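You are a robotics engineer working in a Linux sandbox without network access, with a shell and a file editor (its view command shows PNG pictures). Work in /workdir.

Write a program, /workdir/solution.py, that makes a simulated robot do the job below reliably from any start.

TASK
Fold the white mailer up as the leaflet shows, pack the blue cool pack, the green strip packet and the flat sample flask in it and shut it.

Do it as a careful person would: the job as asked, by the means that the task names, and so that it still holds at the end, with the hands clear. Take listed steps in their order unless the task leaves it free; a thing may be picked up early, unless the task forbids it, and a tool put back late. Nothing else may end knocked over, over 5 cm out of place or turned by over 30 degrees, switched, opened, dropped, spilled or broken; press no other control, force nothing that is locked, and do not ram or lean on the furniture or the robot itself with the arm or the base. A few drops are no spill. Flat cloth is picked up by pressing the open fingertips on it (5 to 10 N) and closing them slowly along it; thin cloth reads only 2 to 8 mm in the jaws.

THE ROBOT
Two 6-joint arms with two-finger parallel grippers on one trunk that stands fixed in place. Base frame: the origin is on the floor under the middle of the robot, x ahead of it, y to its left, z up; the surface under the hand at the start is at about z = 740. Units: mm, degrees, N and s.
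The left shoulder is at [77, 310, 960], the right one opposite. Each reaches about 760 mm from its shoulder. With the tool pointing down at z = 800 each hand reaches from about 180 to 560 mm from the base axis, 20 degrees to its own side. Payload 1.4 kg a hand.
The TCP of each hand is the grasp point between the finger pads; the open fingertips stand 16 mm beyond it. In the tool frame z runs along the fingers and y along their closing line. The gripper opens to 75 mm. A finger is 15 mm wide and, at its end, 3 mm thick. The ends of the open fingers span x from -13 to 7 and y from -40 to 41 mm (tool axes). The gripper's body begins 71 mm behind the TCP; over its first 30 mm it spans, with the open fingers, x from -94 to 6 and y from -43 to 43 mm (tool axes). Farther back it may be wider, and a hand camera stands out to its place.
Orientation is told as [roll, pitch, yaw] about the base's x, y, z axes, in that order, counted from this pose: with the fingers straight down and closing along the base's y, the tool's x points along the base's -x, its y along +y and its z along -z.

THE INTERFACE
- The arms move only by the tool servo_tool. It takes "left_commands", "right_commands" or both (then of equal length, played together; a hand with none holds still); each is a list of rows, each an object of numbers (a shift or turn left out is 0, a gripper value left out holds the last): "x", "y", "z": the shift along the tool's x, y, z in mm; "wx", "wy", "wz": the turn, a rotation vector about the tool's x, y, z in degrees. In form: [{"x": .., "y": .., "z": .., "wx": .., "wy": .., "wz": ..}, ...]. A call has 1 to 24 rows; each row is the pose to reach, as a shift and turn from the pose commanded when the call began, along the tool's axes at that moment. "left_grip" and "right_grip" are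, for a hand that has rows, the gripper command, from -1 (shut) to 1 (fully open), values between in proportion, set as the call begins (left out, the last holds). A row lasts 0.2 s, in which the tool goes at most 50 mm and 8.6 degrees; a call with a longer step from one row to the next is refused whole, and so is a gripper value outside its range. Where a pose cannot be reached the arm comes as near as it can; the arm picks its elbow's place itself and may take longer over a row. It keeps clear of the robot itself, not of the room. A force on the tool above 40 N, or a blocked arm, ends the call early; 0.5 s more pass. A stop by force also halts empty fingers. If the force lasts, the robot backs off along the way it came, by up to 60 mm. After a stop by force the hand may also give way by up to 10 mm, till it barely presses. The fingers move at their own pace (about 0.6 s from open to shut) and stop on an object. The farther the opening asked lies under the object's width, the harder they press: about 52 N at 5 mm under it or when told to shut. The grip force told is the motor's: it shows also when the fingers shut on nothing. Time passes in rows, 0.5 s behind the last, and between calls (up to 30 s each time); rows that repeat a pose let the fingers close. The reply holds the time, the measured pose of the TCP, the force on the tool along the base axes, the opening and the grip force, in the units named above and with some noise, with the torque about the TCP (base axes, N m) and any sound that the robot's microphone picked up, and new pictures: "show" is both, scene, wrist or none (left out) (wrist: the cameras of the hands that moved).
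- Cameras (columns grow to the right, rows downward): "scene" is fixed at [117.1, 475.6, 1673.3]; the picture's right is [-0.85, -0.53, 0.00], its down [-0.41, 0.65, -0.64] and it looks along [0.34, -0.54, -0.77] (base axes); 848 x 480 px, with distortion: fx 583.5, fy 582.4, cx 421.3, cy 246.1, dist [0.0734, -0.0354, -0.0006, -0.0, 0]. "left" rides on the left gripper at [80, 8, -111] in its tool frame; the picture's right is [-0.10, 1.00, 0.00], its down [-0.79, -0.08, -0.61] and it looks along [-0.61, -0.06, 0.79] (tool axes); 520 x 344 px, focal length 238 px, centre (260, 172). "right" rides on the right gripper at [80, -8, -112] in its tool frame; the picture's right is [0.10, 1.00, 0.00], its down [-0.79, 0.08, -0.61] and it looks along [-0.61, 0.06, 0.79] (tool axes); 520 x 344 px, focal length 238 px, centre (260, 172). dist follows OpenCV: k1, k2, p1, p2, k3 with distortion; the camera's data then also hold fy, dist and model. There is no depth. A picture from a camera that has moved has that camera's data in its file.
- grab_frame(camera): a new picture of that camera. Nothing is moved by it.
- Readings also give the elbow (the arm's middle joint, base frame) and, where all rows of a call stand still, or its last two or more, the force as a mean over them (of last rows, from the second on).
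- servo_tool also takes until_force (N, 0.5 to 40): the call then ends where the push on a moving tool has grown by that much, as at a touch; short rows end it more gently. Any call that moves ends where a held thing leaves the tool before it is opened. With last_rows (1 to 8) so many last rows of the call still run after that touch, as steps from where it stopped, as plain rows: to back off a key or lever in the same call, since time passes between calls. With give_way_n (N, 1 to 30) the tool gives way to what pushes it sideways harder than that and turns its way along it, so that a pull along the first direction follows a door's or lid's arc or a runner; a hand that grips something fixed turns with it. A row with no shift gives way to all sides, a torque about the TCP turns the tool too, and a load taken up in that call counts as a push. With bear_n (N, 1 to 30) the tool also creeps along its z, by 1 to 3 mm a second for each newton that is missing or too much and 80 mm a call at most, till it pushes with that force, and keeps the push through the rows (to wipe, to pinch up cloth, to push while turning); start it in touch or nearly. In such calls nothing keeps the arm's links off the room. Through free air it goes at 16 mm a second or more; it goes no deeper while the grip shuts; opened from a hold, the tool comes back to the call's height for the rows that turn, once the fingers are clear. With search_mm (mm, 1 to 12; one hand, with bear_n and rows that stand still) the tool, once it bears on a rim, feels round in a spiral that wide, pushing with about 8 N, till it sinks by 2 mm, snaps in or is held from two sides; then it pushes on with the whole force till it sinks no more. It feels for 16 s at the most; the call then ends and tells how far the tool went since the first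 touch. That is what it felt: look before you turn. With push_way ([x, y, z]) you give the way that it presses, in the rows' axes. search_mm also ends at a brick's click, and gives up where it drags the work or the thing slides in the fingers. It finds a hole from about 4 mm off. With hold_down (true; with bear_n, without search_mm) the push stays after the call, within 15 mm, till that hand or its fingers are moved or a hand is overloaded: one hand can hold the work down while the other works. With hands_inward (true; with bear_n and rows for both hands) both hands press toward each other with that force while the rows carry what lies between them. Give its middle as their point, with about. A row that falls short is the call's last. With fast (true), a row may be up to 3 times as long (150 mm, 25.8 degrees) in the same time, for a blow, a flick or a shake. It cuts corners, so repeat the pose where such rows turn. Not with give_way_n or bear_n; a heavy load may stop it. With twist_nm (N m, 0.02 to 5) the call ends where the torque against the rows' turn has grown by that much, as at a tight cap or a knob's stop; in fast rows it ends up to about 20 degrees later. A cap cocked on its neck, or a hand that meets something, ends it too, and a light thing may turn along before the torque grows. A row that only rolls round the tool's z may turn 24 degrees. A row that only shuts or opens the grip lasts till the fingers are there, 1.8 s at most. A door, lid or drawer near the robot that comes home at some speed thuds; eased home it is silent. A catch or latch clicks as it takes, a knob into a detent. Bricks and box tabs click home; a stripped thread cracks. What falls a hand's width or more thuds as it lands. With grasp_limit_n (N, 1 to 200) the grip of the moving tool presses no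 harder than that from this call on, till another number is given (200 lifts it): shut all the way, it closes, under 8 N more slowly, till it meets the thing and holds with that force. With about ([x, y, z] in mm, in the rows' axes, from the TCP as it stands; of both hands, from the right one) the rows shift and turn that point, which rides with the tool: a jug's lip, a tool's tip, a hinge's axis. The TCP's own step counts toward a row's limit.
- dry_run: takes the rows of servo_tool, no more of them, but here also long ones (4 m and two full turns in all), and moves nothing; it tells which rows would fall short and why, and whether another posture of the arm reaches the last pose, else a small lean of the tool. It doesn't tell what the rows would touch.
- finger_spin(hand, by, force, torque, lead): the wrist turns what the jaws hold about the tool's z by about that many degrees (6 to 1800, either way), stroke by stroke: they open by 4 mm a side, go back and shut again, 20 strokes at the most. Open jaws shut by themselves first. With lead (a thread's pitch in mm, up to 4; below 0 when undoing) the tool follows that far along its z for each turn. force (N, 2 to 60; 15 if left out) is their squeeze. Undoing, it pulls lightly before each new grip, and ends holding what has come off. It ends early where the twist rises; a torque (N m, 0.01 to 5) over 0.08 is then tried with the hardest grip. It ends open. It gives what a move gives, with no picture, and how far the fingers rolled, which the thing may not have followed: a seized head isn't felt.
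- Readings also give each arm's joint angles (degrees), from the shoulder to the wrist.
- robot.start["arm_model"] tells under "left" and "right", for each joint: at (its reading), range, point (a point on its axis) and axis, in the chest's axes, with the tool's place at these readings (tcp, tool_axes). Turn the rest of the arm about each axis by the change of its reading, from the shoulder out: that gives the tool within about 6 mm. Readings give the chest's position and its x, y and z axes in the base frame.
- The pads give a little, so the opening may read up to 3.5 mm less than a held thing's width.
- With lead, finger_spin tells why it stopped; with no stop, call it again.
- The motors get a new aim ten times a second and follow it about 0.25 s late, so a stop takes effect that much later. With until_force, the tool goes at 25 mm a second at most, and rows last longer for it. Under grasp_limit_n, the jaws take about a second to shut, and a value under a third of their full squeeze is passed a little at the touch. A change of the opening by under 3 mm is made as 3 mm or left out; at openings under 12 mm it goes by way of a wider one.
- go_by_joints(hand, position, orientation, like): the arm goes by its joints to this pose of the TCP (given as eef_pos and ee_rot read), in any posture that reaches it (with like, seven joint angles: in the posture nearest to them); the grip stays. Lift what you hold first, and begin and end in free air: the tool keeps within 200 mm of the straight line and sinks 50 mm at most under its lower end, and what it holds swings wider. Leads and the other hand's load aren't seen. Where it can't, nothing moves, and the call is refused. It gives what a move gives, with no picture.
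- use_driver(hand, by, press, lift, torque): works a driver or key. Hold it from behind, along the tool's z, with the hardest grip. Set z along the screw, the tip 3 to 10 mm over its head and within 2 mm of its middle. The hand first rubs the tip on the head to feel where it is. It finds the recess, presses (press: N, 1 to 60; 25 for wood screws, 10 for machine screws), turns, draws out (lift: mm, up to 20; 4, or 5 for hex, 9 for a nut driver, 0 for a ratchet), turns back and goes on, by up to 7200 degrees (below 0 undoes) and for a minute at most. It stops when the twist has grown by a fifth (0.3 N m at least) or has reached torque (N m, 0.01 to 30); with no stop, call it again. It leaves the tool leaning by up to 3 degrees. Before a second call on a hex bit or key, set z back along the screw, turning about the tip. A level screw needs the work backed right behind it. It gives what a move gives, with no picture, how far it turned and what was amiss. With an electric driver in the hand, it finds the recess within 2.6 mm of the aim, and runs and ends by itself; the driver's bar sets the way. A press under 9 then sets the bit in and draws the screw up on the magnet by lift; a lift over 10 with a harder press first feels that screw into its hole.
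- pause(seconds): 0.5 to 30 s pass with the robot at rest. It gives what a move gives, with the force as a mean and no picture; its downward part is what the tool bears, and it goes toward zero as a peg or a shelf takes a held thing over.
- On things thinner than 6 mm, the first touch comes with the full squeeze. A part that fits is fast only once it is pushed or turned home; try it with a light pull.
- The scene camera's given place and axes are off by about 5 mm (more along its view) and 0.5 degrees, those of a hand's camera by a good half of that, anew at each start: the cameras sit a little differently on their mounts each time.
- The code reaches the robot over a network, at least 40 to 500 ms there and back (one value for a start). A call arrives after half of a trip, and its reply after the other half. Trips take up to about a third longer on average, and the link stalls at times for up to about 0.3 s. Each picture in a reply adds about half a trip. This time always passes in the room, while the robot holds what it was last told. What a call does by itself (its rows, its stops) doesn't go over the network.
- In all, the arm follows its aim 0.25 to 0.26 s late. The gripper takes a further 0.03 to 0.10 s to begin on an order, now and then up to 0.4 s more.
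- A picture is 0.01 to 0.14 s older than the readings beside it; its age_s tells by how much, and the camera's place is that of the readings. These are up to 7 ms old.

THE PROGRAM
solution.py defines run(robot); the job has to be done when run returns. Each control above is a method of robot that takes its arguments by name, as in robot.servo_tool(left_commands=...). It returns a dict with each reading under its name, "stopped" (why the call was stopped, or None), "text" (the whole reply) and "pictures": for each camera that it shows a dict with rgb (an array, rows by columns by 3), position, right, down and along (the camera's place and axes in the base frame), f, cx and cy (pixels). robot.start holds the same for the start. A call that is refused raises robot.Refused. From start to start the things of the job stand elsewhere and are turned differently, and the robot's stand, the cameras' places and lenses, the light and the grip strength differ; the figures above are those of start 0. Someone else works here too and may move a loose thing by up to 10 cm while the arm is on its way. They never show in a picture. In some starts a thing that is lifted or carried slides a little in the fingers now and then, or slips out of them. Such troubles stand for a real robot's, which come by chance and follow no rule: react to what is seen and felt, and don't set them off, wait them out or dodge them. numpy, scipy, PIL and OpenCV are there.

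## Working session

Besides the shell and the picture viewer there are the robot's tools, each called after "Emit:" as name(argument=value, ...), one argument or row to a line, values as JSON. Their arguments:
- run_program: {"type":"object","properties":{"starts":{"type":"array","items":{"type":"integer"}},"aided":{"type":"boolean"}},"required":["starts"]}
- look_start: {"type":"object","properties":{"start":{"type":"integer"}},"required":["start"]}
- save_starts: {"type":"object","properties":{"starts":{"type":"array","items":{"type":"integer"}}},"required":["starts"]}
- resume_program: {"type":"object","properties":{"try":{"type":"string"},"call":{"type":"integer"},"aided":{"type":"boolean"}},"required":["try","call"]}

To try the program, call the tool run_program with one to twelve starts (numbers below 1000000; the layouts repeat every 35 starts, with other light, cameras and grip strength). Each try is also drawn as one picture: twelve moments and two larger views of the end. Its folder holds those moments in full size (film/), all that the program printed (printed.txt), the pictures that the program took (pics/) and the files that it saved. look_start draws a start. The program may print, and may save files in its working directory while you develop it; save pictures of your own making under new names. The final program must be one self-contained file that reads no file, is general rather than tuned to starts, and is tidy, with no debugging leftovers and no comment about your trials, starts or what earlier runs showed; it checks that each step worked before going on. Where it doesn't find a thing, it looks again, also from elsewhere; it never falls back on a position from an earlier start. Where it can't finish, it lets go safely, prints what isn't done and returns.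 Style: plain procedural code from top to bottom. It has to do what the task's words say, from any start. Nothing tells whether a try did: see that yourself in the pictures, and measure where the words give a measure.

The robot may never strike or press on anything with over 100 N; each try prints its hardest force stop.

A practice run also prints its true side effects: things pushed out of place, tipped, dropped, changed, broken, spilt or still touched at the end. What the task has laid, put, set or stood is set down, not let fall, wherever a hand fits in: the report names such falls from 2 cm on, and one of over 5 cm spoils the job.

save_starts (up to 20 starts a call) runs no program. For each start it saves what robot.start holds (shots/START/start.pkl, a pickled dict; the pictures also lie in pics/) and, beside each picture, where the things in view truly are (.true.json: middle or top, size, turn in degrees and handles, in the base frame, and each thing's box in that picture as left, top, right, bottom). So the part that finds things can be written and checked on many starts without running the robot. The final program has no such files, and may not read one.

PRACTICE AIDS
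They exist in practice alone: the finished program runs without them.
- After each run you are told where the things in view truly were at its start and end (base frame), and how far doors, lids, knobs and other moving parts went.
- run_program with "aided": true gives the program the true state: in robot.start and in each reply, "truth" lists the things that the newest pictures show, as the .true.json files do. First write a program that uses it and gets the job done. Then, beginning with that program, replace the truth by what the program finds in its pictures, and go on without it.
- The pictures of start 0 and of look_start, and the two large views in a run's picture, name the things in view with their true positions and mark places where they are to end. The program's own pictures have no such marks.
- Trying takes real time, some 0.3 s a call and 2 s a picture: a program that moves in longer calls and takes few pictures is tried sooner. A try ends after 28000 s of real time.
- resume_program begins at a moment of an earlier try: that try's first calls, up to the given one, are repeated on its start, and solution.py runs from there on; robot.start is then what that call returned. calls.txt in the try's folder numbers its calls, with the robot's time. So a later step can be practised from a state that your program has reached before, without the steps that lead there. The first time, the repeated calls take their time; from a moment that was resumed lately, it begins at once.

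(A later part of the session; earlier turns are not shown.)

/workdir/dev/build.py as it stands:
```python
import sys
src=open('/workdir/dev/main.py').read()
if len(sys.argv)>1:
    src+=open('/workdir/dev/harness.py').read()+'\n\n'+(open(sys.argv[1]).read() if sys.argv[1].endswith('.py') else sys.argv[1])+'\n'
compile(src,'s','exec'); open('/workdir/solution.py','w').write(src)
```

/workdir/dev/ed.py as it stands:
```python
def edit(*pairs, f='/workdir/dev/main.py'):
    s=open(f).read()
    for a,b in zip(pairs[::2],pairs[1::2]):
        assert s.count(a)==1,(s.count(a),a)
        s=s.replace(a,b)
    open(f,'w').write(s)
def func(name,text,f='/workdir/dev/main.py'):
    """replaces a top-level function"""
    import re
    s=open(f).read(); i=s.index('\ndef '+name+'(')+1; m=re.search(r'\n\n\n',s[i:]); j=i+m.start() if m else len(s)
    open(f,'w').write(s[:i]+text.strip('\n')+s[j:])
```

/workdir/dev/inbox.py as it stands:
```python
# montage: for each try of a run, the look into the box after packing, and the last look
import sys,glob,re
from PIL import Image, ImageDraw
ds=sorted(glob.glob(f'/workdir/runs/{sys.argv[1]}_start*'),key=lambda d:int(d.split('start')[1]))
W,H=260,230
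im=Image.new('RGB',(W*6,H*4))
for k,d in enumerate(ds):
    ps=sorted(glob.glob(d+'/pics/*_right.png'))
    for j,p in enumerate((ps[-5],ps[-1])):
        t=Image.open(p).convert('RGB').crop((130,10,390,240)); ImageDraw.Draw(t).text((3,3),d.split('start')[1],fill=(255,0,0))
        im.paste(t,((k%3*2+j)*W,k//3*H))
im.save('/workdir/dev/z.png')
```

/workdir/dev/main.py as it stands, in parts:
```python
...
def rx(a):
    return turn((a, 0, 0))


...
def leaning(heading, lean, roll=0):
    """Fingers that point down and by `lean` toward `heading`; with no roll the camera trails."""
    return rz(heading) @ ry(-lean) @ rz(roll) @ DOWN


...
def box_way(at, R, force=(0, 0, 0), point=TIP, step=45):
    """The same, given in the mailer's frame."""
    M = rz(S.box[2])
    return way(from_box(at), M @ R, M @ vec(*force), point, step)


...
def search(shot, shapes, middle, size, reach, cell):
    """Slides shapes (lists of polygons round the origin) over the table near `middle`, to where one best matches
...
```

```bash
cd /workdir/dev; python inbox.py 077; sed -n '/^def hold_lid/,/^def fold_wing/p' main.py; for d in ../runs/069_start*; do echo $d $(grep STEP $d/log.txt | tail -10 | grep -o "[lr]T=[0-9]*" | tr '\n' ' '); done
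```

```text
def hold_lid(hand, x, yaw, angle, lid, forward):
    steady(hand, lid_grip, x, yaw, 3)
    move({hand: [lid_prop(hand, angle, lid, forward, 10)]})
    S.folds.update(back=angle, lid=lid)


def sweep(hand, name, way_at, angles, most):
    """Pushes a panel round its hinge in steps, each with the force that the last one took."""
    hinge = rz(S.box[2]) @ panel_frames(S.folds)[name][0] @ vec(*PANELS[name].axis, 0)
    for before, angle in zip(angles, angles[1:]):
        force = turn(hinge * (angle - before)) @ felt_force(hand)
        move({hand: [way_at(angle)._replace(force=force * min(1, most / (np.linalg.norm(force) + .01)))]})


# ---------------------------------------------------------------- the front and back walls
# Card springs back by nearly half, so each crease is bent well past its angle.

def prise_front():
    """One fingertip stands behind the hinge, the other grips the wall's edge, and the hand tips till that slips."""
    R, foot = leaning(90, 3, -90), (-30, -48, CARD)
    move({LEFT: landing(box_way(foot, R, (0, 0, -18), pad_of(R, 270, 75)))}, {LEFT: 75})
    move({}, {LEFT: 0}, grasp_limit_n=12)
    heel = pad_of(R, 270, width(LEFT))
    for angles in ((5, 10), (15,), (20,), (25,), (31,)):
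        push({LEFT: [box_way(foot, rx(-angle) @ R, (0, 0, -18), heel, 12) for angle in angles]})
        if width(LEFT) < 54:
            break
    move({LEFT: [raised(S.aim[LEFT], 0), raised(S.aim[LEFT], 60)]}, {LEFT: 75}, grasp_limit_n=200)
    S.folds["front"] += 7


def front_roll(angle, lift=0, press=0):
    at = on_panel("front", 25, -84, {"front": angle}) + (0, 0, lift)
    return box_way(at, leaning(90, 90 - angle, -90), (0, 0, -press), step=30)


def raise_front():
    """Prises the wall's edge off the table, slips a finger under it, pinches the wall and stands it up."""
    for _ in range(4):
        locate(LEFT, RIGHT)
        if S.folds["front"] > 13:
            break
        move({RIGHT: [home(RIGHT)]})
        for _ in range(1 if S.folds["front"] > 4 else 2):
            prise_front()
    else:
        raise Failed("the front wall's edge does not come up")
    hold = box_way((20, 62, CARD), leaning(-40, 48, 90), (0, 0, -12))
    R, z = leaning(90, 55, -90), max(7, 63 * sin(S.folds["front"]) - 12)
    pad = pad_of(R, 90, 36)
    move({LEFT: landing(hold), RIGHT: landing(box_way((25, -132, z), R, point=pad))}, {LEFT: 0, RIGHT: 36})
    move({RIGHT: [box_way((25, -104, z), R, (0, 1, 0), pad, 12), box_way((25, -98, 22), R, (0, 1.5, 1.5), pad, 12)]})
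    move({RIGHT: [box_way((25, -83, 10), R, (0, 2, 0), pad, 12)]})
    S.folds["front"] = 25
    move({RIGHT: [front_roll(35, press=5)]}, {RIGHT: 0})
    pinch(RIGHT)
    move({RIGHT: [front_roll(angle, press=5) for angle in (48, 61, 74, 88, 102)]})
    S.folds["front"] = 52
    move({RIGHT: [front_roll(75), front_roll(55)]})
    move({LEFT: [raised(hold, 0), raised(hold, 80), lookout(LEFT)], RIGHT: []}, {RIGHT: 40})
    move({RIGHT: [backed(S.aim[RIGHT], 55), home(RIGHT)]})


def front_overbend(angle, press=0):
    at = on_panel("front", 5, -84, {"front": angle})
    return box_way(at, rx(90 - angle) @ leaning(0, 20), (0, 0, -press), step=40)


def crease_front():
    """Bends the front wall far over and waits, till it stays upright."""
    move({RIGHT: [home(RIGHT)]})
    locate(LEFT)
    w = front_overbend(np.clip(S.folds["front"], 62, 90))
    move({LEFT: approach(LEFT, backed(w, 55), w)}, {LEFT: 50})
    pinch(LEFT)
    move({LEFT: [front_overbend(angle, np.interp(angle, (130, 155), (5, 11)))
                 for angle in (75, 90, 105, 120, 134, 147)]})
    S.robot.pause(seconds=14)
    move({LEFT: [front_overbend(angle, 2) for angle in (134, 121, 108, 95)]})
    move({LEFT: [front_overbend(82)]}, {LEFT: 45}, dwell=1)
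    move({LEFT: departure(LEFT, backed(S.aim[LEFT], 55))}, dwell=1)
    S.folds.update({("front ear", side): -9 for side in NAME}, front=85)
    locate(LEFT)
    if S.folds["front"] < 72:
        raise Failed("the front wall does not stay up")


def fork_way(angle):
    """The open jaws astride the lid's side, as it rises about the back wall's hinge."""
    heading, lean, x, y, above = (np.interp(angle, (0, 25, 50, 75), values) for values in (
        (-15, -25, -40, -45), (55, 68, 85, 90), (-60, -60, -55, -50), (244, 240, 220, 200), (20, -12, -4, -2)))
    force = rx(angle) @ vec(0, 0, np.interp(angle, (0, 20), (0, 1.5)))
    return box_way(on_panel("back", x, y, {"back": angle}, above), rx(angle) @ leaning(heading, lean, 90), force,
                   (0, 37.5, 16), 35)


def raise_back():
    """Tips the blank by its front wall, which lifts the lid; forks the lid and swings it up."""
    locate(LEFT, RIGHT)
    under = shifted(fork_way(0), 0, 0, -6)
    beside = shifted(under, -72, 20, 10)
    move({LEFT: [raised(beside, 70, 70)], RIGHT: [raised(front_roll(87), 70, 70), front_roll(87)]},
         {LEFT: 75, RIGHT: 45})
    pinch(RIGHT)
    move({RIGHT: [front_roll(63, 5), front_roll(40, 12)], LEFT: [beside]})
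    move({LEFT: [under]})
    move({RIGHT: [front_roll(83)]})
    move({RIGHT: [S.aim[RIGHT], raised(S.aim[RIGHT], 60)]}, {RIGHT: 40})
    hold, R = box_way((-5, -7, CARD), leaning(90, 18, -90), (0, 0, -13)), leaning(90, 14, -90)
    move({RIGHT: [box_way((-5, -20, 85), R, step=70), box_way((-5, -10, 40), R), *landing(hold)[1:]]}, {RIGHT: 0})
    move({LEFT: [fork_way(angle) for angle in (15, 25, 38, 50)]})
    move({LEFT: [fork_way(62), fork_way(75), lid_grip(LEFT)]})
    pinch(LEFT)
    S.holds[LEFT], S.folds["back"] = lid_grip, 90
    move({LEFT: [pushing(lid_grip(LEFT, 93), 0, 0, -5)]})
    move({RIGHT: [raised(hold, 0), box_way((5, -15, 60), leaning(90, 18, -90)),
                  box_way((70, -90, 150), leaning(90, 25, -90)), lookout(RIGHT)]})


def crease_back():
    """Bends the back wall far over by the lid and waits, till it stays upright."""
    hold_lid(LEFT, 440, -70, 92, 0, 2)
    for _ in range(2):
        locate(RIGHT)
        if S.folds["back"] > 82 and S.folds["lid"] < 11:
            break
        move({LEFT: [lid_prop(LEFT, 95, -3, 2, 10)]})
    for angles in ((102, 113), (124, 135), (141, 145)):
        move({LEFT: [lid_prop(LEFT, angle, -5, np.interp(angle, (102, 135), (3, 0)), 10) for angle in angles]})
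    S.robot.pause(seconds=14)
    move({LEFT: [pushing(lid_grip(LEFT, angle), 0, 0, -2) for angle in (135, 120, 105, 90)]})
    pinch(LEFT)


# ---------------------------------------------------------------- the ears and the side walls

def back_ear_way(side, angle):
    at = on_panel(("back ear", side), side * 128, 70, {**S.folds, ("back ear", side): angle}, -5)
    R = leaning(90 + side * np.interp(angle, (0, 60), (75, 60)), 60, -side * 90)
    return box_way((at[0], at[1], 16), R, step=25)


def fold_back_ear(side):
    """One hand holds the wall by the lid; a finger of the other pushes the ear flat against it."""
    hold_lid(-side, 395, -90 + 10 * side, 81, 2, 1.5)
    w = back_ear_way(side, -50)
    move({side: approach(side, backed(w, 70), w)}, {side: 0})
    sweep(side, ("back ear", side), lambda angle: back_ear_way(side, angle),
          (-50, -10, 15, 40, 65, 95, 125, 150, 170, 180, 180), 6)
    S.robot.pause(seconds=2)
    if to_box(point_now(side))[1] > 56:
        raise Failed("the finger slid off the ear")
    ways = [back_ear_way(side, angle) for angle in (130, 95, 70)]
    move({side: departure(side, *ways, raised(backed(ways[-1], 70), 20))})
    S.folds["back ear", side] = 90


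def front_ear_way(side, angle):
    x, R = side * np.interp(angle, (30, 90), (138, 127)), leaning(90 + 90 * side, 35)
    at = on_panel(("front ear", side), x, -80, {**S.folds, ("front ear", side): angle}, -5)
    return box_way(at, R, point=pad_of(R, -90, 60), step=25)


def fold_front_ear(side):
    """One hand holds the wall; the other pushes the ear round and squeezes it against the wall."""
    steady(-side, front_grip, 400, -90, 8)
    w = front_ear_way(side, -45)
    move({side: approach(side, raised(w, 70), w)}, {side: 60})
    sweep(side, ("front ear", side), lambda angle: front_ear_way(side, angle), (-45, -10, 25, 60, 95, 125), 5)
    move({side: [front_grip(side, 66)]}, {side: 0}, dwell=2)
    squeezed = width(side)
    move({side: [front_grip(side, 70)]}, {side: 40})
    move({side: departure(side, raised(S.aim[side], 70))})
    if squeezed < 3.5:
        raise Failed("the ear was not between the jaws")
    S.folds["front ear", side] = 90


def side_way(side, out, y, z, lean, cone, opening=0, force=(0, 0), step=25):
    """The tip of the finger on the outside of a side strip; its place and force count outward and up."""
    R = ry(side * lean) @ leaning(90, cone)
    return box_way((side * out, y, z), R, (side * force[0], 0, force[1]), pad_of(R, 90 + 90 * side, -opening), step)


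def press_side(side):
    w = box_way((side * 94, -8, 66), rx(8) @ leaning(90 + 90 * side, 5), (0, 0, -18))
    move({side: [box_way((side * 96, -60, 105), leaning(90 + 90 * side, 5)), raised(w, 30)]}, {side: 30})
    push({side: landing(w)[1:]}, dwell=2)
    move({side: [raised(w, 0), raised(w, 30), box_way((side * 130, -50, 130), leaning(90 + 90 * side, 20)),
                 lookout(side)]})


def strip_way(side, angle):
    out, z = 98 + 100 * cos(angle) + 4 * sin(angle), 100 * sin(angle)
    return side_way(side, out, 15 - angle / 5, z, 55 - angle / 12, 5 + angle / 5)


def raise_strip(side):
    """One hand lifts the mailer by its lid; the other slips a finger under the side strip and stands it up."""
    hold_lid(-side, 400, -88, 90, -5, 2.5)
    S.half_done = {(name, side): 25 for name in ("outer", "top", "inner")}
    held = S.aim[-side]
    lifted = raised(held, 36, 15)._replace(R=turn(rz(S.box[2]) @ vec(0, -side * 6, 0)) @ held.R)
    beside = [side_way(side, 255, 15, 60, 55, 5), side_way(side, 250, 15, 6, 55, 5)]
    move({-side: [raised(held, 0), lifted], side: approach(side, *beside)}, {side: 0})
    move({side: [side_way(side, 203, 15, 6, 55, 5, step=15)]})
    move({-side: [raised(held, 0, 15), pushing(held, 0, -.5, -5), held]})
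    sweep(side, ("outer", side), lambda angle: strip_way(side, angle), (3, 20, 45), 6)
    for lid in (-12, -20, -20):
        sweep(side, ("outer", side), lambda angle: strip_way(side, angle), (45, 70, 93), 4)
        if side * to_box(point_now(side))[0] < 108:
            return
        move({side: [strip_way(side, 50)], -side: [lid_prop(-side, 88, lid, 2.5, 8)]})
    raise Failed("the side strip catches on the wing")


def over_way(side, angle):
    """The open jaws astride the upright strip, the outer one bending its upper part inward."""
    return side_way(side, 93 - 42 * sin(angle), -4, 66 + 42 * cos(angle),
                    np.interp(angle, (45, 115), (45, 22)), np.interp(angle, (5, 90), (25, 33)), 66)


def double_strip(side):
    """Bends the upright strip over the ears, squeezes it against itself and drags it down."""
    move({side: [side_way(side, 95, -4, 103, 45, 25, 66)._replace(force=felt_force(side))]}, {side: 66}, dwell=1)
    sweep(side, ("outer", side), lambda angle: over_way(side, angle), (5, 25, 45), 7)
    if not S.folds["inner", -side]:
        move({-side: [lid_prop(-side, 96, -2, 3, 8)]})
    sweep(side, ("outer", side), lambda angle: over_way(side, angle), (45, 65, 90, 112), 7)
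    for out, z, lean, opening in ((62, 38, 10, 45), (74, 26, 0, 32)):
        move({side: [side_way(side, out, 0, z, lean, 35, opening, (1, -3))]}, {side: opening})
    move({side: [side_way(side, 80, 0, 16, -7, 35, 28)]}, {side: 26})
    move({side: [side_way(side, 89, 0, 16, -7, 35, 15)]}, {side: 13}, dwell=3)
    move({side: [side_way(side, 89, 0, 16, -7, 35, 15, (0, -5))]}, {side: 0}, grasp_limit_n=7, dwell=1)
    push({side: [side_way(side, 90, 0, 6, -7, 35, 17, (0, -12), 8)]}, dwell=1)
    move({side: [side_way(side, 89, 0, 8, -7, 35, 17)], -side: [lid_prop(-side, 90, -2, 1.5, 8)]})
    move({side: [side_way(side, 82, 0, 16, 0, 35, 28)]}, {side: 30})
    move({side: [side_way(side, 82, y, z, 0, 35, 28, step=45) for y, z in ((0, 95), (-65, 105))]}, grasp_limit_n=200)


def roll_side(side):
    """Makes a double wall of a side strip and presses it down till its two tabs have clicked home."""
    if not S.half_done:
        S.heard = ""
    if S.heard.count("click") < 2:
        raise_strip(side)
        double_strip(side)
        press_side(side)
    if S.heard.count("click") < 2:
        raise Failed("the side wall's tabs did not click home")
    S.folds.update(dict.fromkeys(S.half_done, 90), front=90, back=90)
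    S.half_done = {}


# ---------------------------------------------------------------- the lid

def wing_way(side, angle):
    x, R = side * np.interp(angle, (30, 90), (131, 122)), leaning(90 + 90 * side, 42)
    at = on_panel(("wing", side), x, 178, {"back": 90, ("wing", side): angle}, -5)
    return box_way(at, R, point=pad_of(R, 90, 60), step=25)


def fold_wing(side):
../runs/069_start43 lT=84 lT=84 rT=84 lT=84 rT=84 lT=84 rT=84 lT=84 rT=84 lT=84 rT=84 lT=84 rT=84 lT=84 rT=84 lT=84 rT=84 lT=84 rT=84
../runs/069_start44 lT=85 lT=85 rT=85 lT=85 rT=85 lT=85 rT=85 lT=85 rT=85 lT=85 rT=85 lT=85 rT=85 lT=85 rT=85 lT=85 rT=85 lT=85 rT=85
../runs/069_start45 lT=85 lT=85 rT=86 lT=85 rT=86 lT=85 rT=86 lT=85 rT=86 lT=85 rT=86 lT=85 rT=86 lT=85 rT=86 lT=86 rT=86 lT=86 rT=86
../runs/069_start46 lT=85 lT=85 rT=84 lT=85 rT=84 lT=85 rT=84 lT=85 rT=84 lT=85 rT=84 lT=85 rT=84 lT=85 rT=84 lT=90 rT=84 lT=90 rT=84
../runs/069_start47 lT=84 lT=84 rT=86 lT=84 rT=86 lT=84 rT=86 lT=84 rT=86 lT=84 rT=86 lT=84 rT=86 lT=84 rT=86 lT=84 rT=86 lT=84 rT=86
../runs/069_start48 lT=85 lT=85 rT=85 lT=85 rT=85 lT=85 rT=85 lT=85 rT=85 lT=85 rT=85 lT=85 rT=84 lT=85 rT=84 lT=93 rT=84 lT=93 rT=84
../runs/069_start51 lT=84 lT=84 rT=85 lT=84 rT=85 lT=84 rT=85 lT=84 rT=85 lT=84 rT=85 lT=84 rT=85 lT=84 rT=85 lT=84 rT=85 lT=84 rT=85
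../runs/069_start52 lT=84 lT=84 rT=82 lT=84 rT=82 lT=84 rT=82 lT=84 rT=82 lT=84 rT=82 lT=84 rT=83 lT=84 rT=83 lT=92 rT=83 lT=92 rT=83
../runs/069_start53 lT=84 lT=84 rT=85 lT=84 rT=85 lT=84 rT=85 lT=84 rT=85 lT=84 rT=85 lT=84 rT=85 lT=84 rT=85 lT=88 rT=85 lT=88 rT=85
../runs/069_start56 lT=85 lT=85 rT=85 lT=85 rT=85 lT=85 rT=85 lT=85 rT=85 lT=85 rT=85 lT=85 rT=86 lT=85 rT=86 lT=88 rT=86 lT=88 rT=86
../runs/069_start63 lT=85 lT=85 rT=85 lT=85 rT=85 lT=85 rT=85 lT=85 rT=85 lT=85 rT=85 lT=85 rT=85 lT=84 rT=85 lT=88 rT=85 lT=88 rT=85
../runs/069_start66 lT=83 lT=83 rT=85 lT=83 rT=85 lT=83 rT=85 lT=83 rT=85 lT=83 rT=85 lT=83 rT=85 lT=83 rT=85 lT=83 rT=85 lT=83 rT=85
```

View /workdir/dev/z.png

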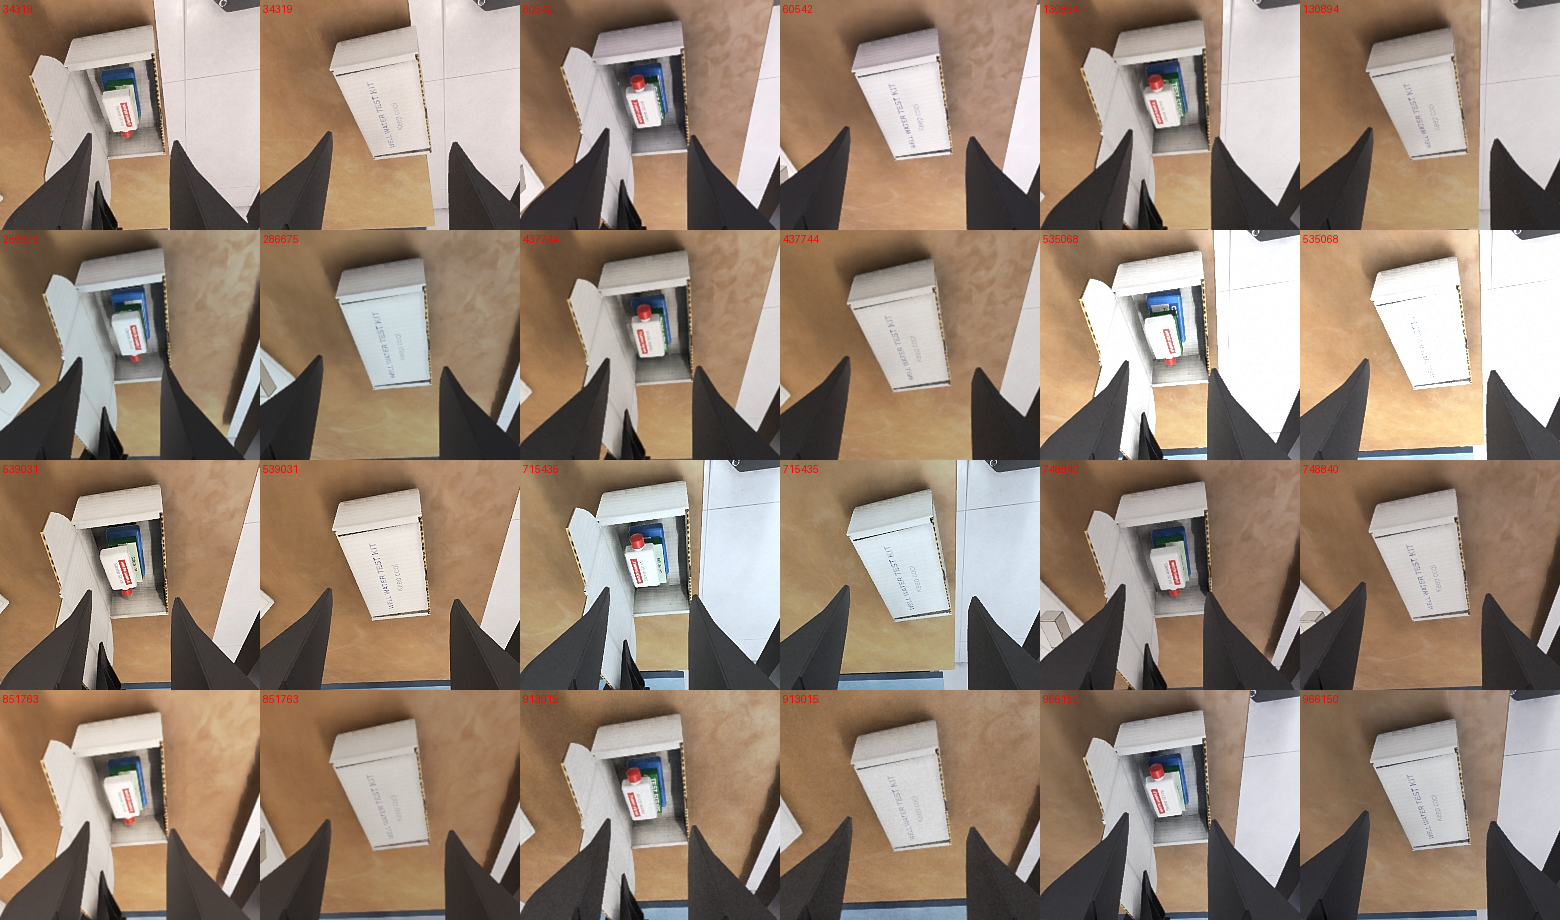

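```bash
cd /workdir/dev; for s in 48 52; do echo == $s; python - <<E
import re
last=None
for l in open('/workdir/runs/069_start$s/log.txt'):
    m=re.findall(r'[lr]T=\d+',l)
    if m and m!=last and 'aim' in l and all(int(x[3:])>70 for x in m):
        print(l.split('|')[0][:170],m,re.findall(r'Lid=-?\d+|[lr]I=\d+|click',l)); last=m
E
done; sed -n '/^def fold_wing/,/^def tuck_flap/p' main.py
```

```text
== 48
[264 405s] L aim[-80  -4  49] tip[-77  -4  52] f[ 1  0 -2] w66  ['lT=79'] ['Lid=2', 'lI=12']
[265 406s] L aim[-84  -4  37] tip[-85   6  48] f[ 3  0 -6] w66  ['lT=89'] ['Lid=4', 'lI=11']
[266 407s] L aim[-84   0  34] tip[-84   7  36] f[-1 -1 -2] w45  ['lT=98'] ['Lid=4', 'lI=40']
[268 410s] L aim[-94   0  18] tip[-86   3  23] f[-1  1 -2] w26 g5  ['lT=90'] ['lI=72']
[273 418s] L aim[-98   0   7] tip[-94   1   6] f[ -1  -1 -11] w12 g4  ['lT=80'] ['Lid=2', 'lI=100', 'click', 'click']
[276 425s] L aim[-94  -8  66] tip[-94 -12  65] f[  0   1 -18] w30  ['lT=85'] ['Lid=-4', 'lI=95']
[301 457s] R aim[80 -4 49] tip[80 -6 50] f[-2  2 -3] w66  ['lT=85', 'rT=81'] ['Lid=-6', 'lI=94', 'rI=11']
[302 458s] R aim[84 -4 37] tip[84 -6 37] f[ 0  2 -4] w66  ['lT=85', 'rT=99'] ['Lid=-6', 'lI=94', 'rI=17']
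[304 460s] R aim[90  0 26] tip[87 -7 23] f[ 2  1 -3] w32  ['lT=85', 'rT=98'] ['Lid=-6', 'lI=94', 'rI=62']
[305 462s] R aim[94  0 18] tip[84 -6 22] f[ 1  3 -3] w27 g5  ['lT=85', 'rT=93'] ['Lid=-6', 'lI=94', 'rI=68']
[309 468s] R aim[98  0  7] tip[92 -4  4] f[  1   0 -11] w10 g33  ['lT=85', 'rT=80'] ['Lid=-6', 'lI=94', 'rI=100', 'click', 'click']
[312 475s] R aim[94 -8 66] tip[ 91 -11  65] f[  1   0 -18] w30  ['lT=85', 'rT=85'] ['Lid=-2', 'lI=94', 'rI=95']
[365 564s] L aim[-50  54 147] tip[-53  53 147] f[1 0 0] w2  ['lT=85', 'rT=84'] ['lI=95', 'rI=95']
[401 612s] L aim[-88 -24  72] tip[-85 -33  67] f[  0   1 -14] w0 R aim[ 45  54 197] tip[ 47  55 197] f[0 0 0] w2  ['lT=91', 'rT=84'] ['lI=89', 'rI=95']
[402 613s] R aim[ 45  46 190] tip[ 47  48 190] f[ 0  1 -6] w2  ['lT=94', 'rT=84'] ['Lid=-3', 'lI=86', 'rI=95']
[408 625s] L aim[-110  -93  232] tip[-111  -96  227] f[0 0 1] w0  ['lT=93', 'rT=84'] ['lI=86', 'rI=95']
== 52
[243 347s] L aim[-80  -4  49] tip[-75  -2  53] f[ 1  0 -2] w66  ['lT=80'] ['Lid=2', 'lI=11']
[244 348s] L aim[-84  -4  37] tip[-83   9  50] f[ 2  0 -5] w66  ['lT=89'] ['Lid=2', 'lI=11']
[245 349s] L aim[-84   0  34] tip[-84  10  40] f[-1 -1 -3] w46  ['lT=97'] ['lI=40']
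[247 352s] L aim[-94   0  18] tip[-84   3  23] f[-1  0 -1] w27 g5  ['lT=92'] ['Lid=2', 'lI=69']
[251 358s] L aim[-98   0   7] tip[-91   0   5] f[ -1   0 -10] w12 g4  ['lT=74'] ['Lid=2', 'lI=106']
[252 359s] L aim[-96   0  16] tip[-98   2  13] f[ 0 -1  2] w30 R aim[ 58  57 147] tip[ 62  50 142] f[-1 -1 -8] w2  ['lT=75'] ['Lid=-4', 'lI=104']
[253 361s] L aim[-96 -65 105] tip[-100  -66  102] f[0 0 1] w30  ['lT=76'] ['Lid=-3', 'lI=103']
[254 364s] L aim[-94  -8  66] tip[-94 -11  64] f[  0   0 -17] w30  ['lT=84'] ['Lid=-3', 'lI=95', 'click', 'click']
[279 395s] R aim[80 -4 49] tip[80 -3 51] f[-1  1 -3] w66  ['lT=84', 'rT=78'] ['Lid=-4', 'lI=95', 'rI=12']
[280 396s] R aim[84 -4 37] tip[84 -3 40] f[ 0  1 -4] w66  ['lT=84', 'rT=95'] ['Lid=-4', 'lI=95', 'rI=17']
[281 397s] R aim[84  0 34] tip[84 -4 33] f[ 1  1 -4] w45  ['lT=84', 'rT=98'] ['Lid=-4', 'lI=95', 'rI=45']
[283 400s] R aim[94  0 18] tip[83 -2 22] f[ 1  2 -2] w26  ['lT=84', 'rT=84'] ['Lid=-4', 'lI=95', 'rI=81']
[284 401s] L aim[-53  61 147] tip[-55  53 138] f[ 0 -2 -9] w2 R aim[94  0 18] tip[85 -2 22] f[ 1  2 -2] w26  ['lT=84', 'rT=85'] ['Lid=-4', 'lI=95', 'rI=82']
[288 408s] R aim[98  0  7] tip[91 -3  4] f[  1   0 -11] w10 g26  ['lT=84', 'rT=78'] ['Lid=-4', 'lI=95', 'rI=102']
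[289 409s] L aim[-53  57 147] tip[-55  51 140] f[ 0 -1 -7] w2 R aim[96  0 16] tip[94 -2 17] f[ 0  1 -1] w30  ['lT=84', 'rT=79'] ['Lid=-2', 'lI=95', 'rI=100']
[291 414s] R aim[94 -8 66] tip[ 94 -11  64] f[  0   0 -17] w29  ['lT=84', 'rT=82'] ['Lid=-2', 'lI=95', 'rI=97', 'click', 'click']
[337 486s] L aim[-50  54 147] tip[-52  53 143] f[0 0 1] w2  ['lT=84', 'rT=83'] ['lI=95', 'rI=97']
[373 532s] L aim[-88 -24  72] tip[-87 -30  65] f[  0   0 -13] w0 R aim[ 45  54 197] tip[ 44  54 197] f[0 0 0] w2  ['lT=91', 'rT=83'] ['lI=90', 'rI=97']
[374 534s] R aim[ 45  46 190] tip[ 46  44 191] f[-1  2 -7] w2  ['lT=93', 'rT=83'] ['lI=88', 'rI=97']
[380 545s] L aim[-100  -88  229] tip[-100  -91  224] f[0 0 1] w0  ['lT=92', 'rT=83'] ['lI=87', 'rI=97']
def fold_wing(side):
    """One hand holds the lid; the other pushes the wing round and squeezes it against the lid."""
    if side == RIGHT:
        hold_lid(LEFT, 380, -90, 90, 0, 1)
    else:
        steady(RIGHT, flap_grip, 380, -90, 10)
    w = wing_way(side, -30)
    move({side: approach(side, shifted(w, side * 55, -30, 50), shifted(w, side * 50, 0, 10), w)}, {side: 60})
    sweep(side, ("wing", side), lambda angle: wing_way(side, angle), (-30, -5, 25, 60, 95, 125), 5)
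    squeeze = box_way((side * 56, 54, 128), leaning(90 + 90 * side, 42), step=25)
    move({side: [squeeze]}, {side: 0}, dwell=8)
    squeezed = width(side)
    move({}, {side: 60})
    move({side: departure(side, backed(squeeze, 95))})
    if squeezed < 3.5:
        raise Failed("the wing was not between the jaws")
    S.folds["wing", side] = 93


def wall_hold():
    """A finger of the left hand laid across the top of the left wall."""
    return box_way((-91, -26, 65.6), leaning(-90 - S.box[2], 62), (0, 0, -14), (7, 0, 16))


def crease_flap():
    """While the left hand holds the box down, the right bends the flap over and waits."""
    steady(RIGHT, flap_grip, 420, -120, 8)
    hold = wall_hold()
    move({LEFT: landing(hold, 40), RIGHT: [flap_grip(RIGHT)]}, {LEFT: 0})
    for angles in ((15, 30, 45), (60, 75), (88, 98)):
        move({RIGHT: [pushing(flap_grip(RIGHT, angle, -angle / 8), 0, 1, -6) for angle in angles]})
    S.robot.pause(seconds=4)
    move({RIGHT: [pushing(flap_grip(RIGHT, angle), 0, 0, -2) for angle in (80, 65, 50)]})
    pinch(RIGHT)
    move({LEFT: departure(LEFT, raised(hold, 0), raised(hold, 50))}, {LEFT: 0})
    carry(RIGHT, flap_grip, 400, -90, 48)
    S.folds["flap"] = 45
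    let_go(RIGHT)


def tuck_way(lid, flap, lag, opening, press=0):
    """The front finger of the open jaws on the back of the flap. It bears backward too, or the lid would run away."""
    R = rx(max(lid - lag, -11)) @ leaning(180, 32)
    at = on_panel("flap", 18, 261, {"back": 90, "lid": lid, "flap": flap}, -4)
    return box_way(at, R, (0, .3 * press, -press), pad_of(R, 90, opening), 20)


def angles_in_jaws():
    """The lid's angle and the flap's, as told by the two right fingertips that touch them."""
    tips = [to_box(point_now(RIGHT, (0, side * width(RIGHT) / 2, 16))) - (0, 0, 3) for side in NAME]
    front, rear = sorted(tips, key=lambda tip: tip[1])
    lid = atan(56.5 - rear[1], rear[2] - 64)
    crease = on_panel("lid", 0, 221.5, {"back": 90, "lid": lid})
    return lid, atan(crease[1] - front[1], front[2] - crease[2]) % 360 - lid + 2


def squeeze_flap():
    """Takes the crease between lid and flap into the right jaws and shuts them till the flap leans well inward.
    Returns the lid's angle."""
    lid, flap = min(S.folds["lid"], 48), np.clip(S.folds["flap"], 40, 65)
    start = tuck_way(lid, flap - 18, 8, 58)
    waiting = raised(shifted(shutting_way(70, 0), -80, 0, 0), 60, 70)
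    move({RIGHT: [box_way((130, 20, 245), leaning(180, 42), step=70), raised(start, 20, 45), start], LEFT: [waiting]},
         {LEFT: 0, RIGHT: 58})
    for more, flap, lag, opening, press in ((2, 58, 10, 58, 0), (5, 74, 13, 58, .5), (9, 87, 17, 58, 2),
                                            (13, 94, 25, 49, 4)):
        move({RIGHT: [tuck_way(lid + more, flap, lag, opening, press)]}, {RIGHT: opening})
    for flap, opening in ((103, 44.3), (110, 41), (117, 37.7), (123, 34.4)):
        move({RIGHT: [tuck_way(angles_in_jaws()[0] + 3, flap, 27, opening, 5.5)]}, {RIGHT: opening})
        if angles_in_jaws()[1] > 107:
            return angles_in_jaws()[0]
    raise Failed("the flap slips out of the jaws")


def swung(w, angle):
    """A waypoint turned about the lid's hinge."""
    M, pivot = turn(rz(S.box[2]) @ vec(angle, 0, 0)), from_box(on_panel("back", 0, 117, {"back": 90}))
    return w._replace(at=pivot + M @ (w.at - pivot), R=M @ w.R)


def shutting_way(lid, press):
    """The left fingertips on top of the lid, near its front edge."""
    at = on_panel("lid", -52, 198, {"back": 90, "lid": lid}, -1.3)
    return box_way(at, leaning(0, 43), (0, 0, -press), (7, 0, 16), 20)


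def tuck_flap():
```

```bash
cd /workdir/dev; grep -h -B2 "passed its limit" ../runs/06[5-9]_start*/log.txt ../runs/07[12]_start*/log.txt | cut -c1-200 | sed 's/| box.*STOP/STOP/' | head -40; echo; grep -h "aim\[.* f\[.* -1[6-9]\] w75" ../runs/069_start*/log.txt ../runs/071_start*/log.txt ../runs/067_start*/log.txt | grep -o "w75 ft[0-9]*" | sort | uniq -c | tr '\n' ' '
```

```text
[66 95s] FIT R 0.96 188 dbox [ 1 -1  1] err [-12  -3  -1] dtcp [1 1 1]
[67 99s] L aim[-180   40    3] tip[-182   37    0] f[ 0  0 -9] w0 R aim[132 -80   3] tip[132 -84   0] f[ 0  0 -9] w0 | box 412 99 -87 
[68 101s] L aim[-161  -11    3] tip[-193  111    4] f[ 13 -29 -23] w0 R aim[170 -58   3] tip[  69 -108   -1] f[ 25  13 -24] w0 STOP stopped in row 6 (right hand): the force on the to
[68 101s] FAILED <run_path>.Failed: stopped in row 6 (right hand): the force on the tool passed its limit at 40 N (the readings are from after the stop); the commanded pose is now the measured one box
--
[110 159s] FIT R 0.98 149 dbox [1 1 0] err [-7 -5  0] dtcp [0 0 0] front=10/9.9
[111 162s] R aim[ 107 -327  190] tip[ 107 -328  192] f[ 0  0 -1] w75 | box 423 5 -40 F=10
[112 165s] L aim[-30 -85   1] tip[-29 -89   2] f[  0   1 -18] w75 STOP stopped in row 9 (left hand): the force on the tool passed its limit at 40 N (th
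[112 165s] FAILED <run_path>.Failed: stopped in row 9 (left hand): the force on the tool passed its limit at 40 N (the readings are from after the stop); the commanded pose is now the measured one box
--
[443 635s] R aim[143 -30 235] tip[140 -30 235] f[1 0 0] w74 | box 381 7 -89 F=89 B=91 Lid=70 Tk=103 lfe=90 lbe=90 lO=90 lT=84 lI=96 lW=95 rfe=90 rbe=90 rO=90 rT=84 rI=96 rW=94
[444 637s] L aim[-319 -100  190] tip[-320  -98  188] f[0 0 1] w75 | box 381 7 -89 F=89 B=91 Lid=70 Tk=103 lfe=90 lbe=90 lO=90 lT=84 lI=96 lW=95 rfe=90 rbe=90 rO=90 rT=84 rI=96 rW=94
[445 640s] R aim[  5 -38  66] tip[  5 -36  65] f[  0   0 -10] w0 STOP stopped in row 
[445 640s] FAILED <run_path>.Failed: stopped in row 9 (right hand): the force on the tool passed its limit at 40 N (the readings are from after the stop); the commanded pose is now the measured one bo
--
[118 189s] L aim[-30 -79  19] tip[-32 -68   7] f[  0  -2 -15] w20 | box 389 -7 -40 F=5
[119 191s] L aim[-30 -79  79] tip[-31 -79  83] f[ 0  0 -1] w75 | box 388 -6 -40 F=5
[120 194s] L aim[-30 -85   1] tip[-30 -87   4] f[  0   0 -19] w75 STOP stopped in row 9 (left hand): the force on the tool passed its limit at 40 N (th
[120 194s] FAILED <run_path>.Failed: stopped in row 9 (left hand): the force on the tool passed its limit at 40 N (the readings are from after the stop); the commanded pose is now the measured one box
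--
[252 378s] L aim[-96   0  17] tip[-92   3  21] f[ 0  0 -1] w11 g7 R aim[ 54  42 147] tip[ 55  37 146] f[ 0 -2 -8] w2 | box 390 6 -88 F=85 B=91 Lid=3 lfe=90 lbe=90 lO=90 lT=70 lI=110 rfe=90 rbe=100
[253 379s] L aim[-96   0  17] tip[-93   3  20] f[ 0  0 -6] w12 g8 | box 390 6 -88 F=85 B=91 Lid=3 lfe=90 lbe=90 lO=90 lT=70 lI=110 rfe=90 rbe=100
[254 381s] L aim[-98   0   7] tip[-91   4   8] f[ -1  -1 -11] w10 g14 STOP stopped in row 5 (left hand): the force on th
[254 381s] FAILED <run_path>.Failed: stopped in row 5 (left hand): the force on the tool passed its limit at 40 N (the readings are from after the stop); the commanded pose is now the measured one box
--
[268 364s] L aim[-96   0  17] tip[-91   1  22] f[ 0  1 -2] w11 g10 R aim[ 52  42 147] tip[ 54  36 144] f[-1 -2 -8] w2 | box 392 4 -89 F=85 B=91 Lid=2 lfe=90 lbe=90 lO=90 lT=69 lI=111 rfe=89 rbe=100
[269 365s] L aim[-96   0  17] tip[-92   1  20] f[ 0  1 -6] w11 g8 | box 392 4 -89 F=85 B=91 Lid=2 lfe=90 lbe=90 lO=90 lT=71 lI=109 rfe=89 rbe=100
[270 367s] L aim[-98   0   7] tip[-90   2   8] f[ -1   0 -11] w11 g2 STOP stopped in row 5 (left hand): the force on the
[270 367s] FAILED <run_path>.Failed: stopped in row 5 (left hand): the force on the tool passed its limit at 40 N (the readings are from after the stop); the commanded pose is now the measured one box
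--
[285 493s] R aim[96  0 17] tip[93  0 20] f[ 0  1 -1] w14 g6 | box 402 -8 -89 F=88 B=90 Lid=-4 lfe=90 lbe=90 lO=90 lT=84 lI=95 rfe=91 rbe=91 rO=90 rT=69 rI=109
[286 495s] R aim[96  0 17] tip[93  0 18] f[ 0  0 -6] w14 g5 | box 402 -8 -89 F=88 B=90 Lid=-4 lfe=90 lbe=90 lO=90 lT=84 lI=95 rfe=91 rbe=91 rO=90 rT=69 rI=109
[287 496s] R aim[98  0  7] tip[92  0  8] f[  1   0 -12] w11 g14 STOP stopped in row 5 (right hand): t
[287 496s] FAILED <run_path>.Failed: stopped in row 5 (right hand): the force on the tool passed its limit at 40 N (the readings are from after the stop); the commanded pose is now the measured one bo
--
[47 45s] L aim[-144 -237   88] tip[-146 -237   89] f[0 0 0] w75 ft2 | box 356 65 -171 
[48 45s] SPOT strip packet True 0.98 [454.6 339.4  86. ] true ([458.0, 334.0, 748.0], 86.0)
[49 47s] L aim[-149 -253    4] tip[-148 -250   18] f[-2  0 -5] w75 ft1 STOP stopped in row 5 (left hand): the force on the tool passed its limit at 40 N
[49 47s] FAILED <run_path>.Failed: stopped in row 5 (left hand): the force on the tool passed its limit at 40 N (the readings are from after the stop); the commanded pose is now the measured one box 3

      4 w75 ft19      11 w75 ft20      16 w75 ft21      10 w75 ft22       1 w75 ft24 
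```

```bash
cd /workdir/dev; python build.py "LAST=15"; python dry.py 27 230 720 v | grep -i "press_side\|push" ; python - <<'E'
from ed import *
edit('''    w = box_way((side * 94, -8, 66), rx(8) @ leaning(90 + 90 * side, 5), (0, 0, -18))''','''    w = box_way((side * 94, -8, 66), rx(8) @ leaning(90 + 90 * side, 0), (0, 0, -18))''')
E
echo after; python build.py "LAST=15"; python dry.py 27 230 720 v | grep -i "press_side\|push"; grep -h "aim\[ *-\?94 *-8 *66\]" ../runs/06[579]_start*/log.txt ../runs/071_start*/log.txt | python -c "
import sys,re
o=[]
for l in sys.stdin:
    h=re.search(r'\] ([LR]) aim',l).group(1); t=[int(x) for x in re.search(r'tip\[([^]]*)\]',l).group(1).split()]; m=re.search(h.lower()+r'T=(\d+)',l)
    if m: o.append((abs(t[0]),int(m.group(1)),h))
print(sorted(o))"
```

```text
push:370 (5)   l:f/Lfrontear=0@1-5 l:f/Lbackear=0@1-5 l:f/front=7@1-5 l:b/front=2@2-5
push:370 (7)   l:f/Lfrontear=5@2-7
press_side:1444 (7)   l:f/Lfrontear=6@1-2
push:370 (5)   r:f/front=3@1-5 r:f/Rfrontear=0@1-5 r:f/Rbackear=0@1-5 r:b/front=2@2-5
push:370 (7)   r:f/Rfrontear=5@2-7
press_side:1444 (7)   r:f/Rfrontear=6@1-2
after
push:370 (5)   l:f/Lfrontear=0@1-5 l:f/Lbackear=0@1-5 l:f/front=7@1-5 l:b/front=2@2-5
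push:370 (7)   l:f/Lfrontear=5@2-7
press_side:1444 (7)   l:f/Lfrontear=6@1-2
push:370 (5)   r:f/front=3@1-5 r:f/Rfrontear=0@1-5 r:f/Rbackear=0@1-5 r:b/front=2@2-5
push:370 (7)   r:f/Rfrontear=5@2-7
press_side:1444 (7)   r:f/Rfrontear=6@1-2
[(90, 84, 'L'), (91, 85, 'R'), (92, 85, 'L'), (92, 85, 'L'), (92, 85, 'L'), (92, 85, 'R'), (93, 83, 'L'), (93, 84, 'L'), (93, 84, 'L'), (93, 85, 'L'), (93, 85, 'L'), (93, 85, 'R'), (93, 85, 'R'), (93, 85, 'R'), (93, 85, 'R'), (94, 70, 'R'), (94, 81, 'L'), (94, 82, 'R'), (94, 84, 'L'), (94, 84, 'L'), (94, 84, 'L'), (94, 84, 'L'), (94, 84, 'R'), (94, 85, 'L'), (94, 85, 'L'), (94, 85, 'L'), (94, 85, 'L'), (94, 85, 'R'), (94, 85, 'R'), (94, 85, 'R'), (94, 85, 'R'), (94, 85, 'R'), (94, 85, 'R'), (95, 83, 'L'), (95, 84, 'L'), (95, 85, 'L'), (95, 85, 'L'), (95, 85, 'L'), (95, 85, 'L'), (95, 85, 'R'), (95, 85, 'R'), (95, 85, 'R'), (95, 85, 'R'), (95, 86, 'R'), (96, 32, 'R'), (96, 33, 'R'), (96, 81, 'L'), (96, 82, 'L'), (96, 83, 'L'), (96, 84, 'L'), (96, 84, 'L'), (96, 84, 'R'), (96, 85, 'L'), (96, 85, 'L'), (96, 85, 'L'), (96, 85, 'R'), (96, 85, 'R'), (96, 85, 'R'), (96, 85, 'R'), (96, 85, 'R'), (96, 85, 'R'), (96, 85, 'R'), (96, 85, 'R'), (96, 86, 'R'), (97, 31, 'R'), (97, 82, 'L'), (97, 84, 'L'), (97, 84, 'L'), (97, 84, 'R'), (97, 85, 'R'), (97, 85, 'R'), (97, 85, 'R'), (97, 85, 'R'), (97, 86, 'R'), (98, 82, 'L'), (98, 84, 'L'), (98, 85, 'R')]
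```

```bash
cd /workdir/dev; python build.py; cp main.py main_078.py; diff main_076.py ../solution.py
```

```text
1441c1441
<     w = box_way((side * 94, -8, 66), rx(8) @ leaning(90 + 90 * side, 5), (0, 0, -18))
---
>     w = box_way((side * 94, -8, 66), rx(8) @ leaning(90 + 90 * side, 0), (0, 0, -18))
```

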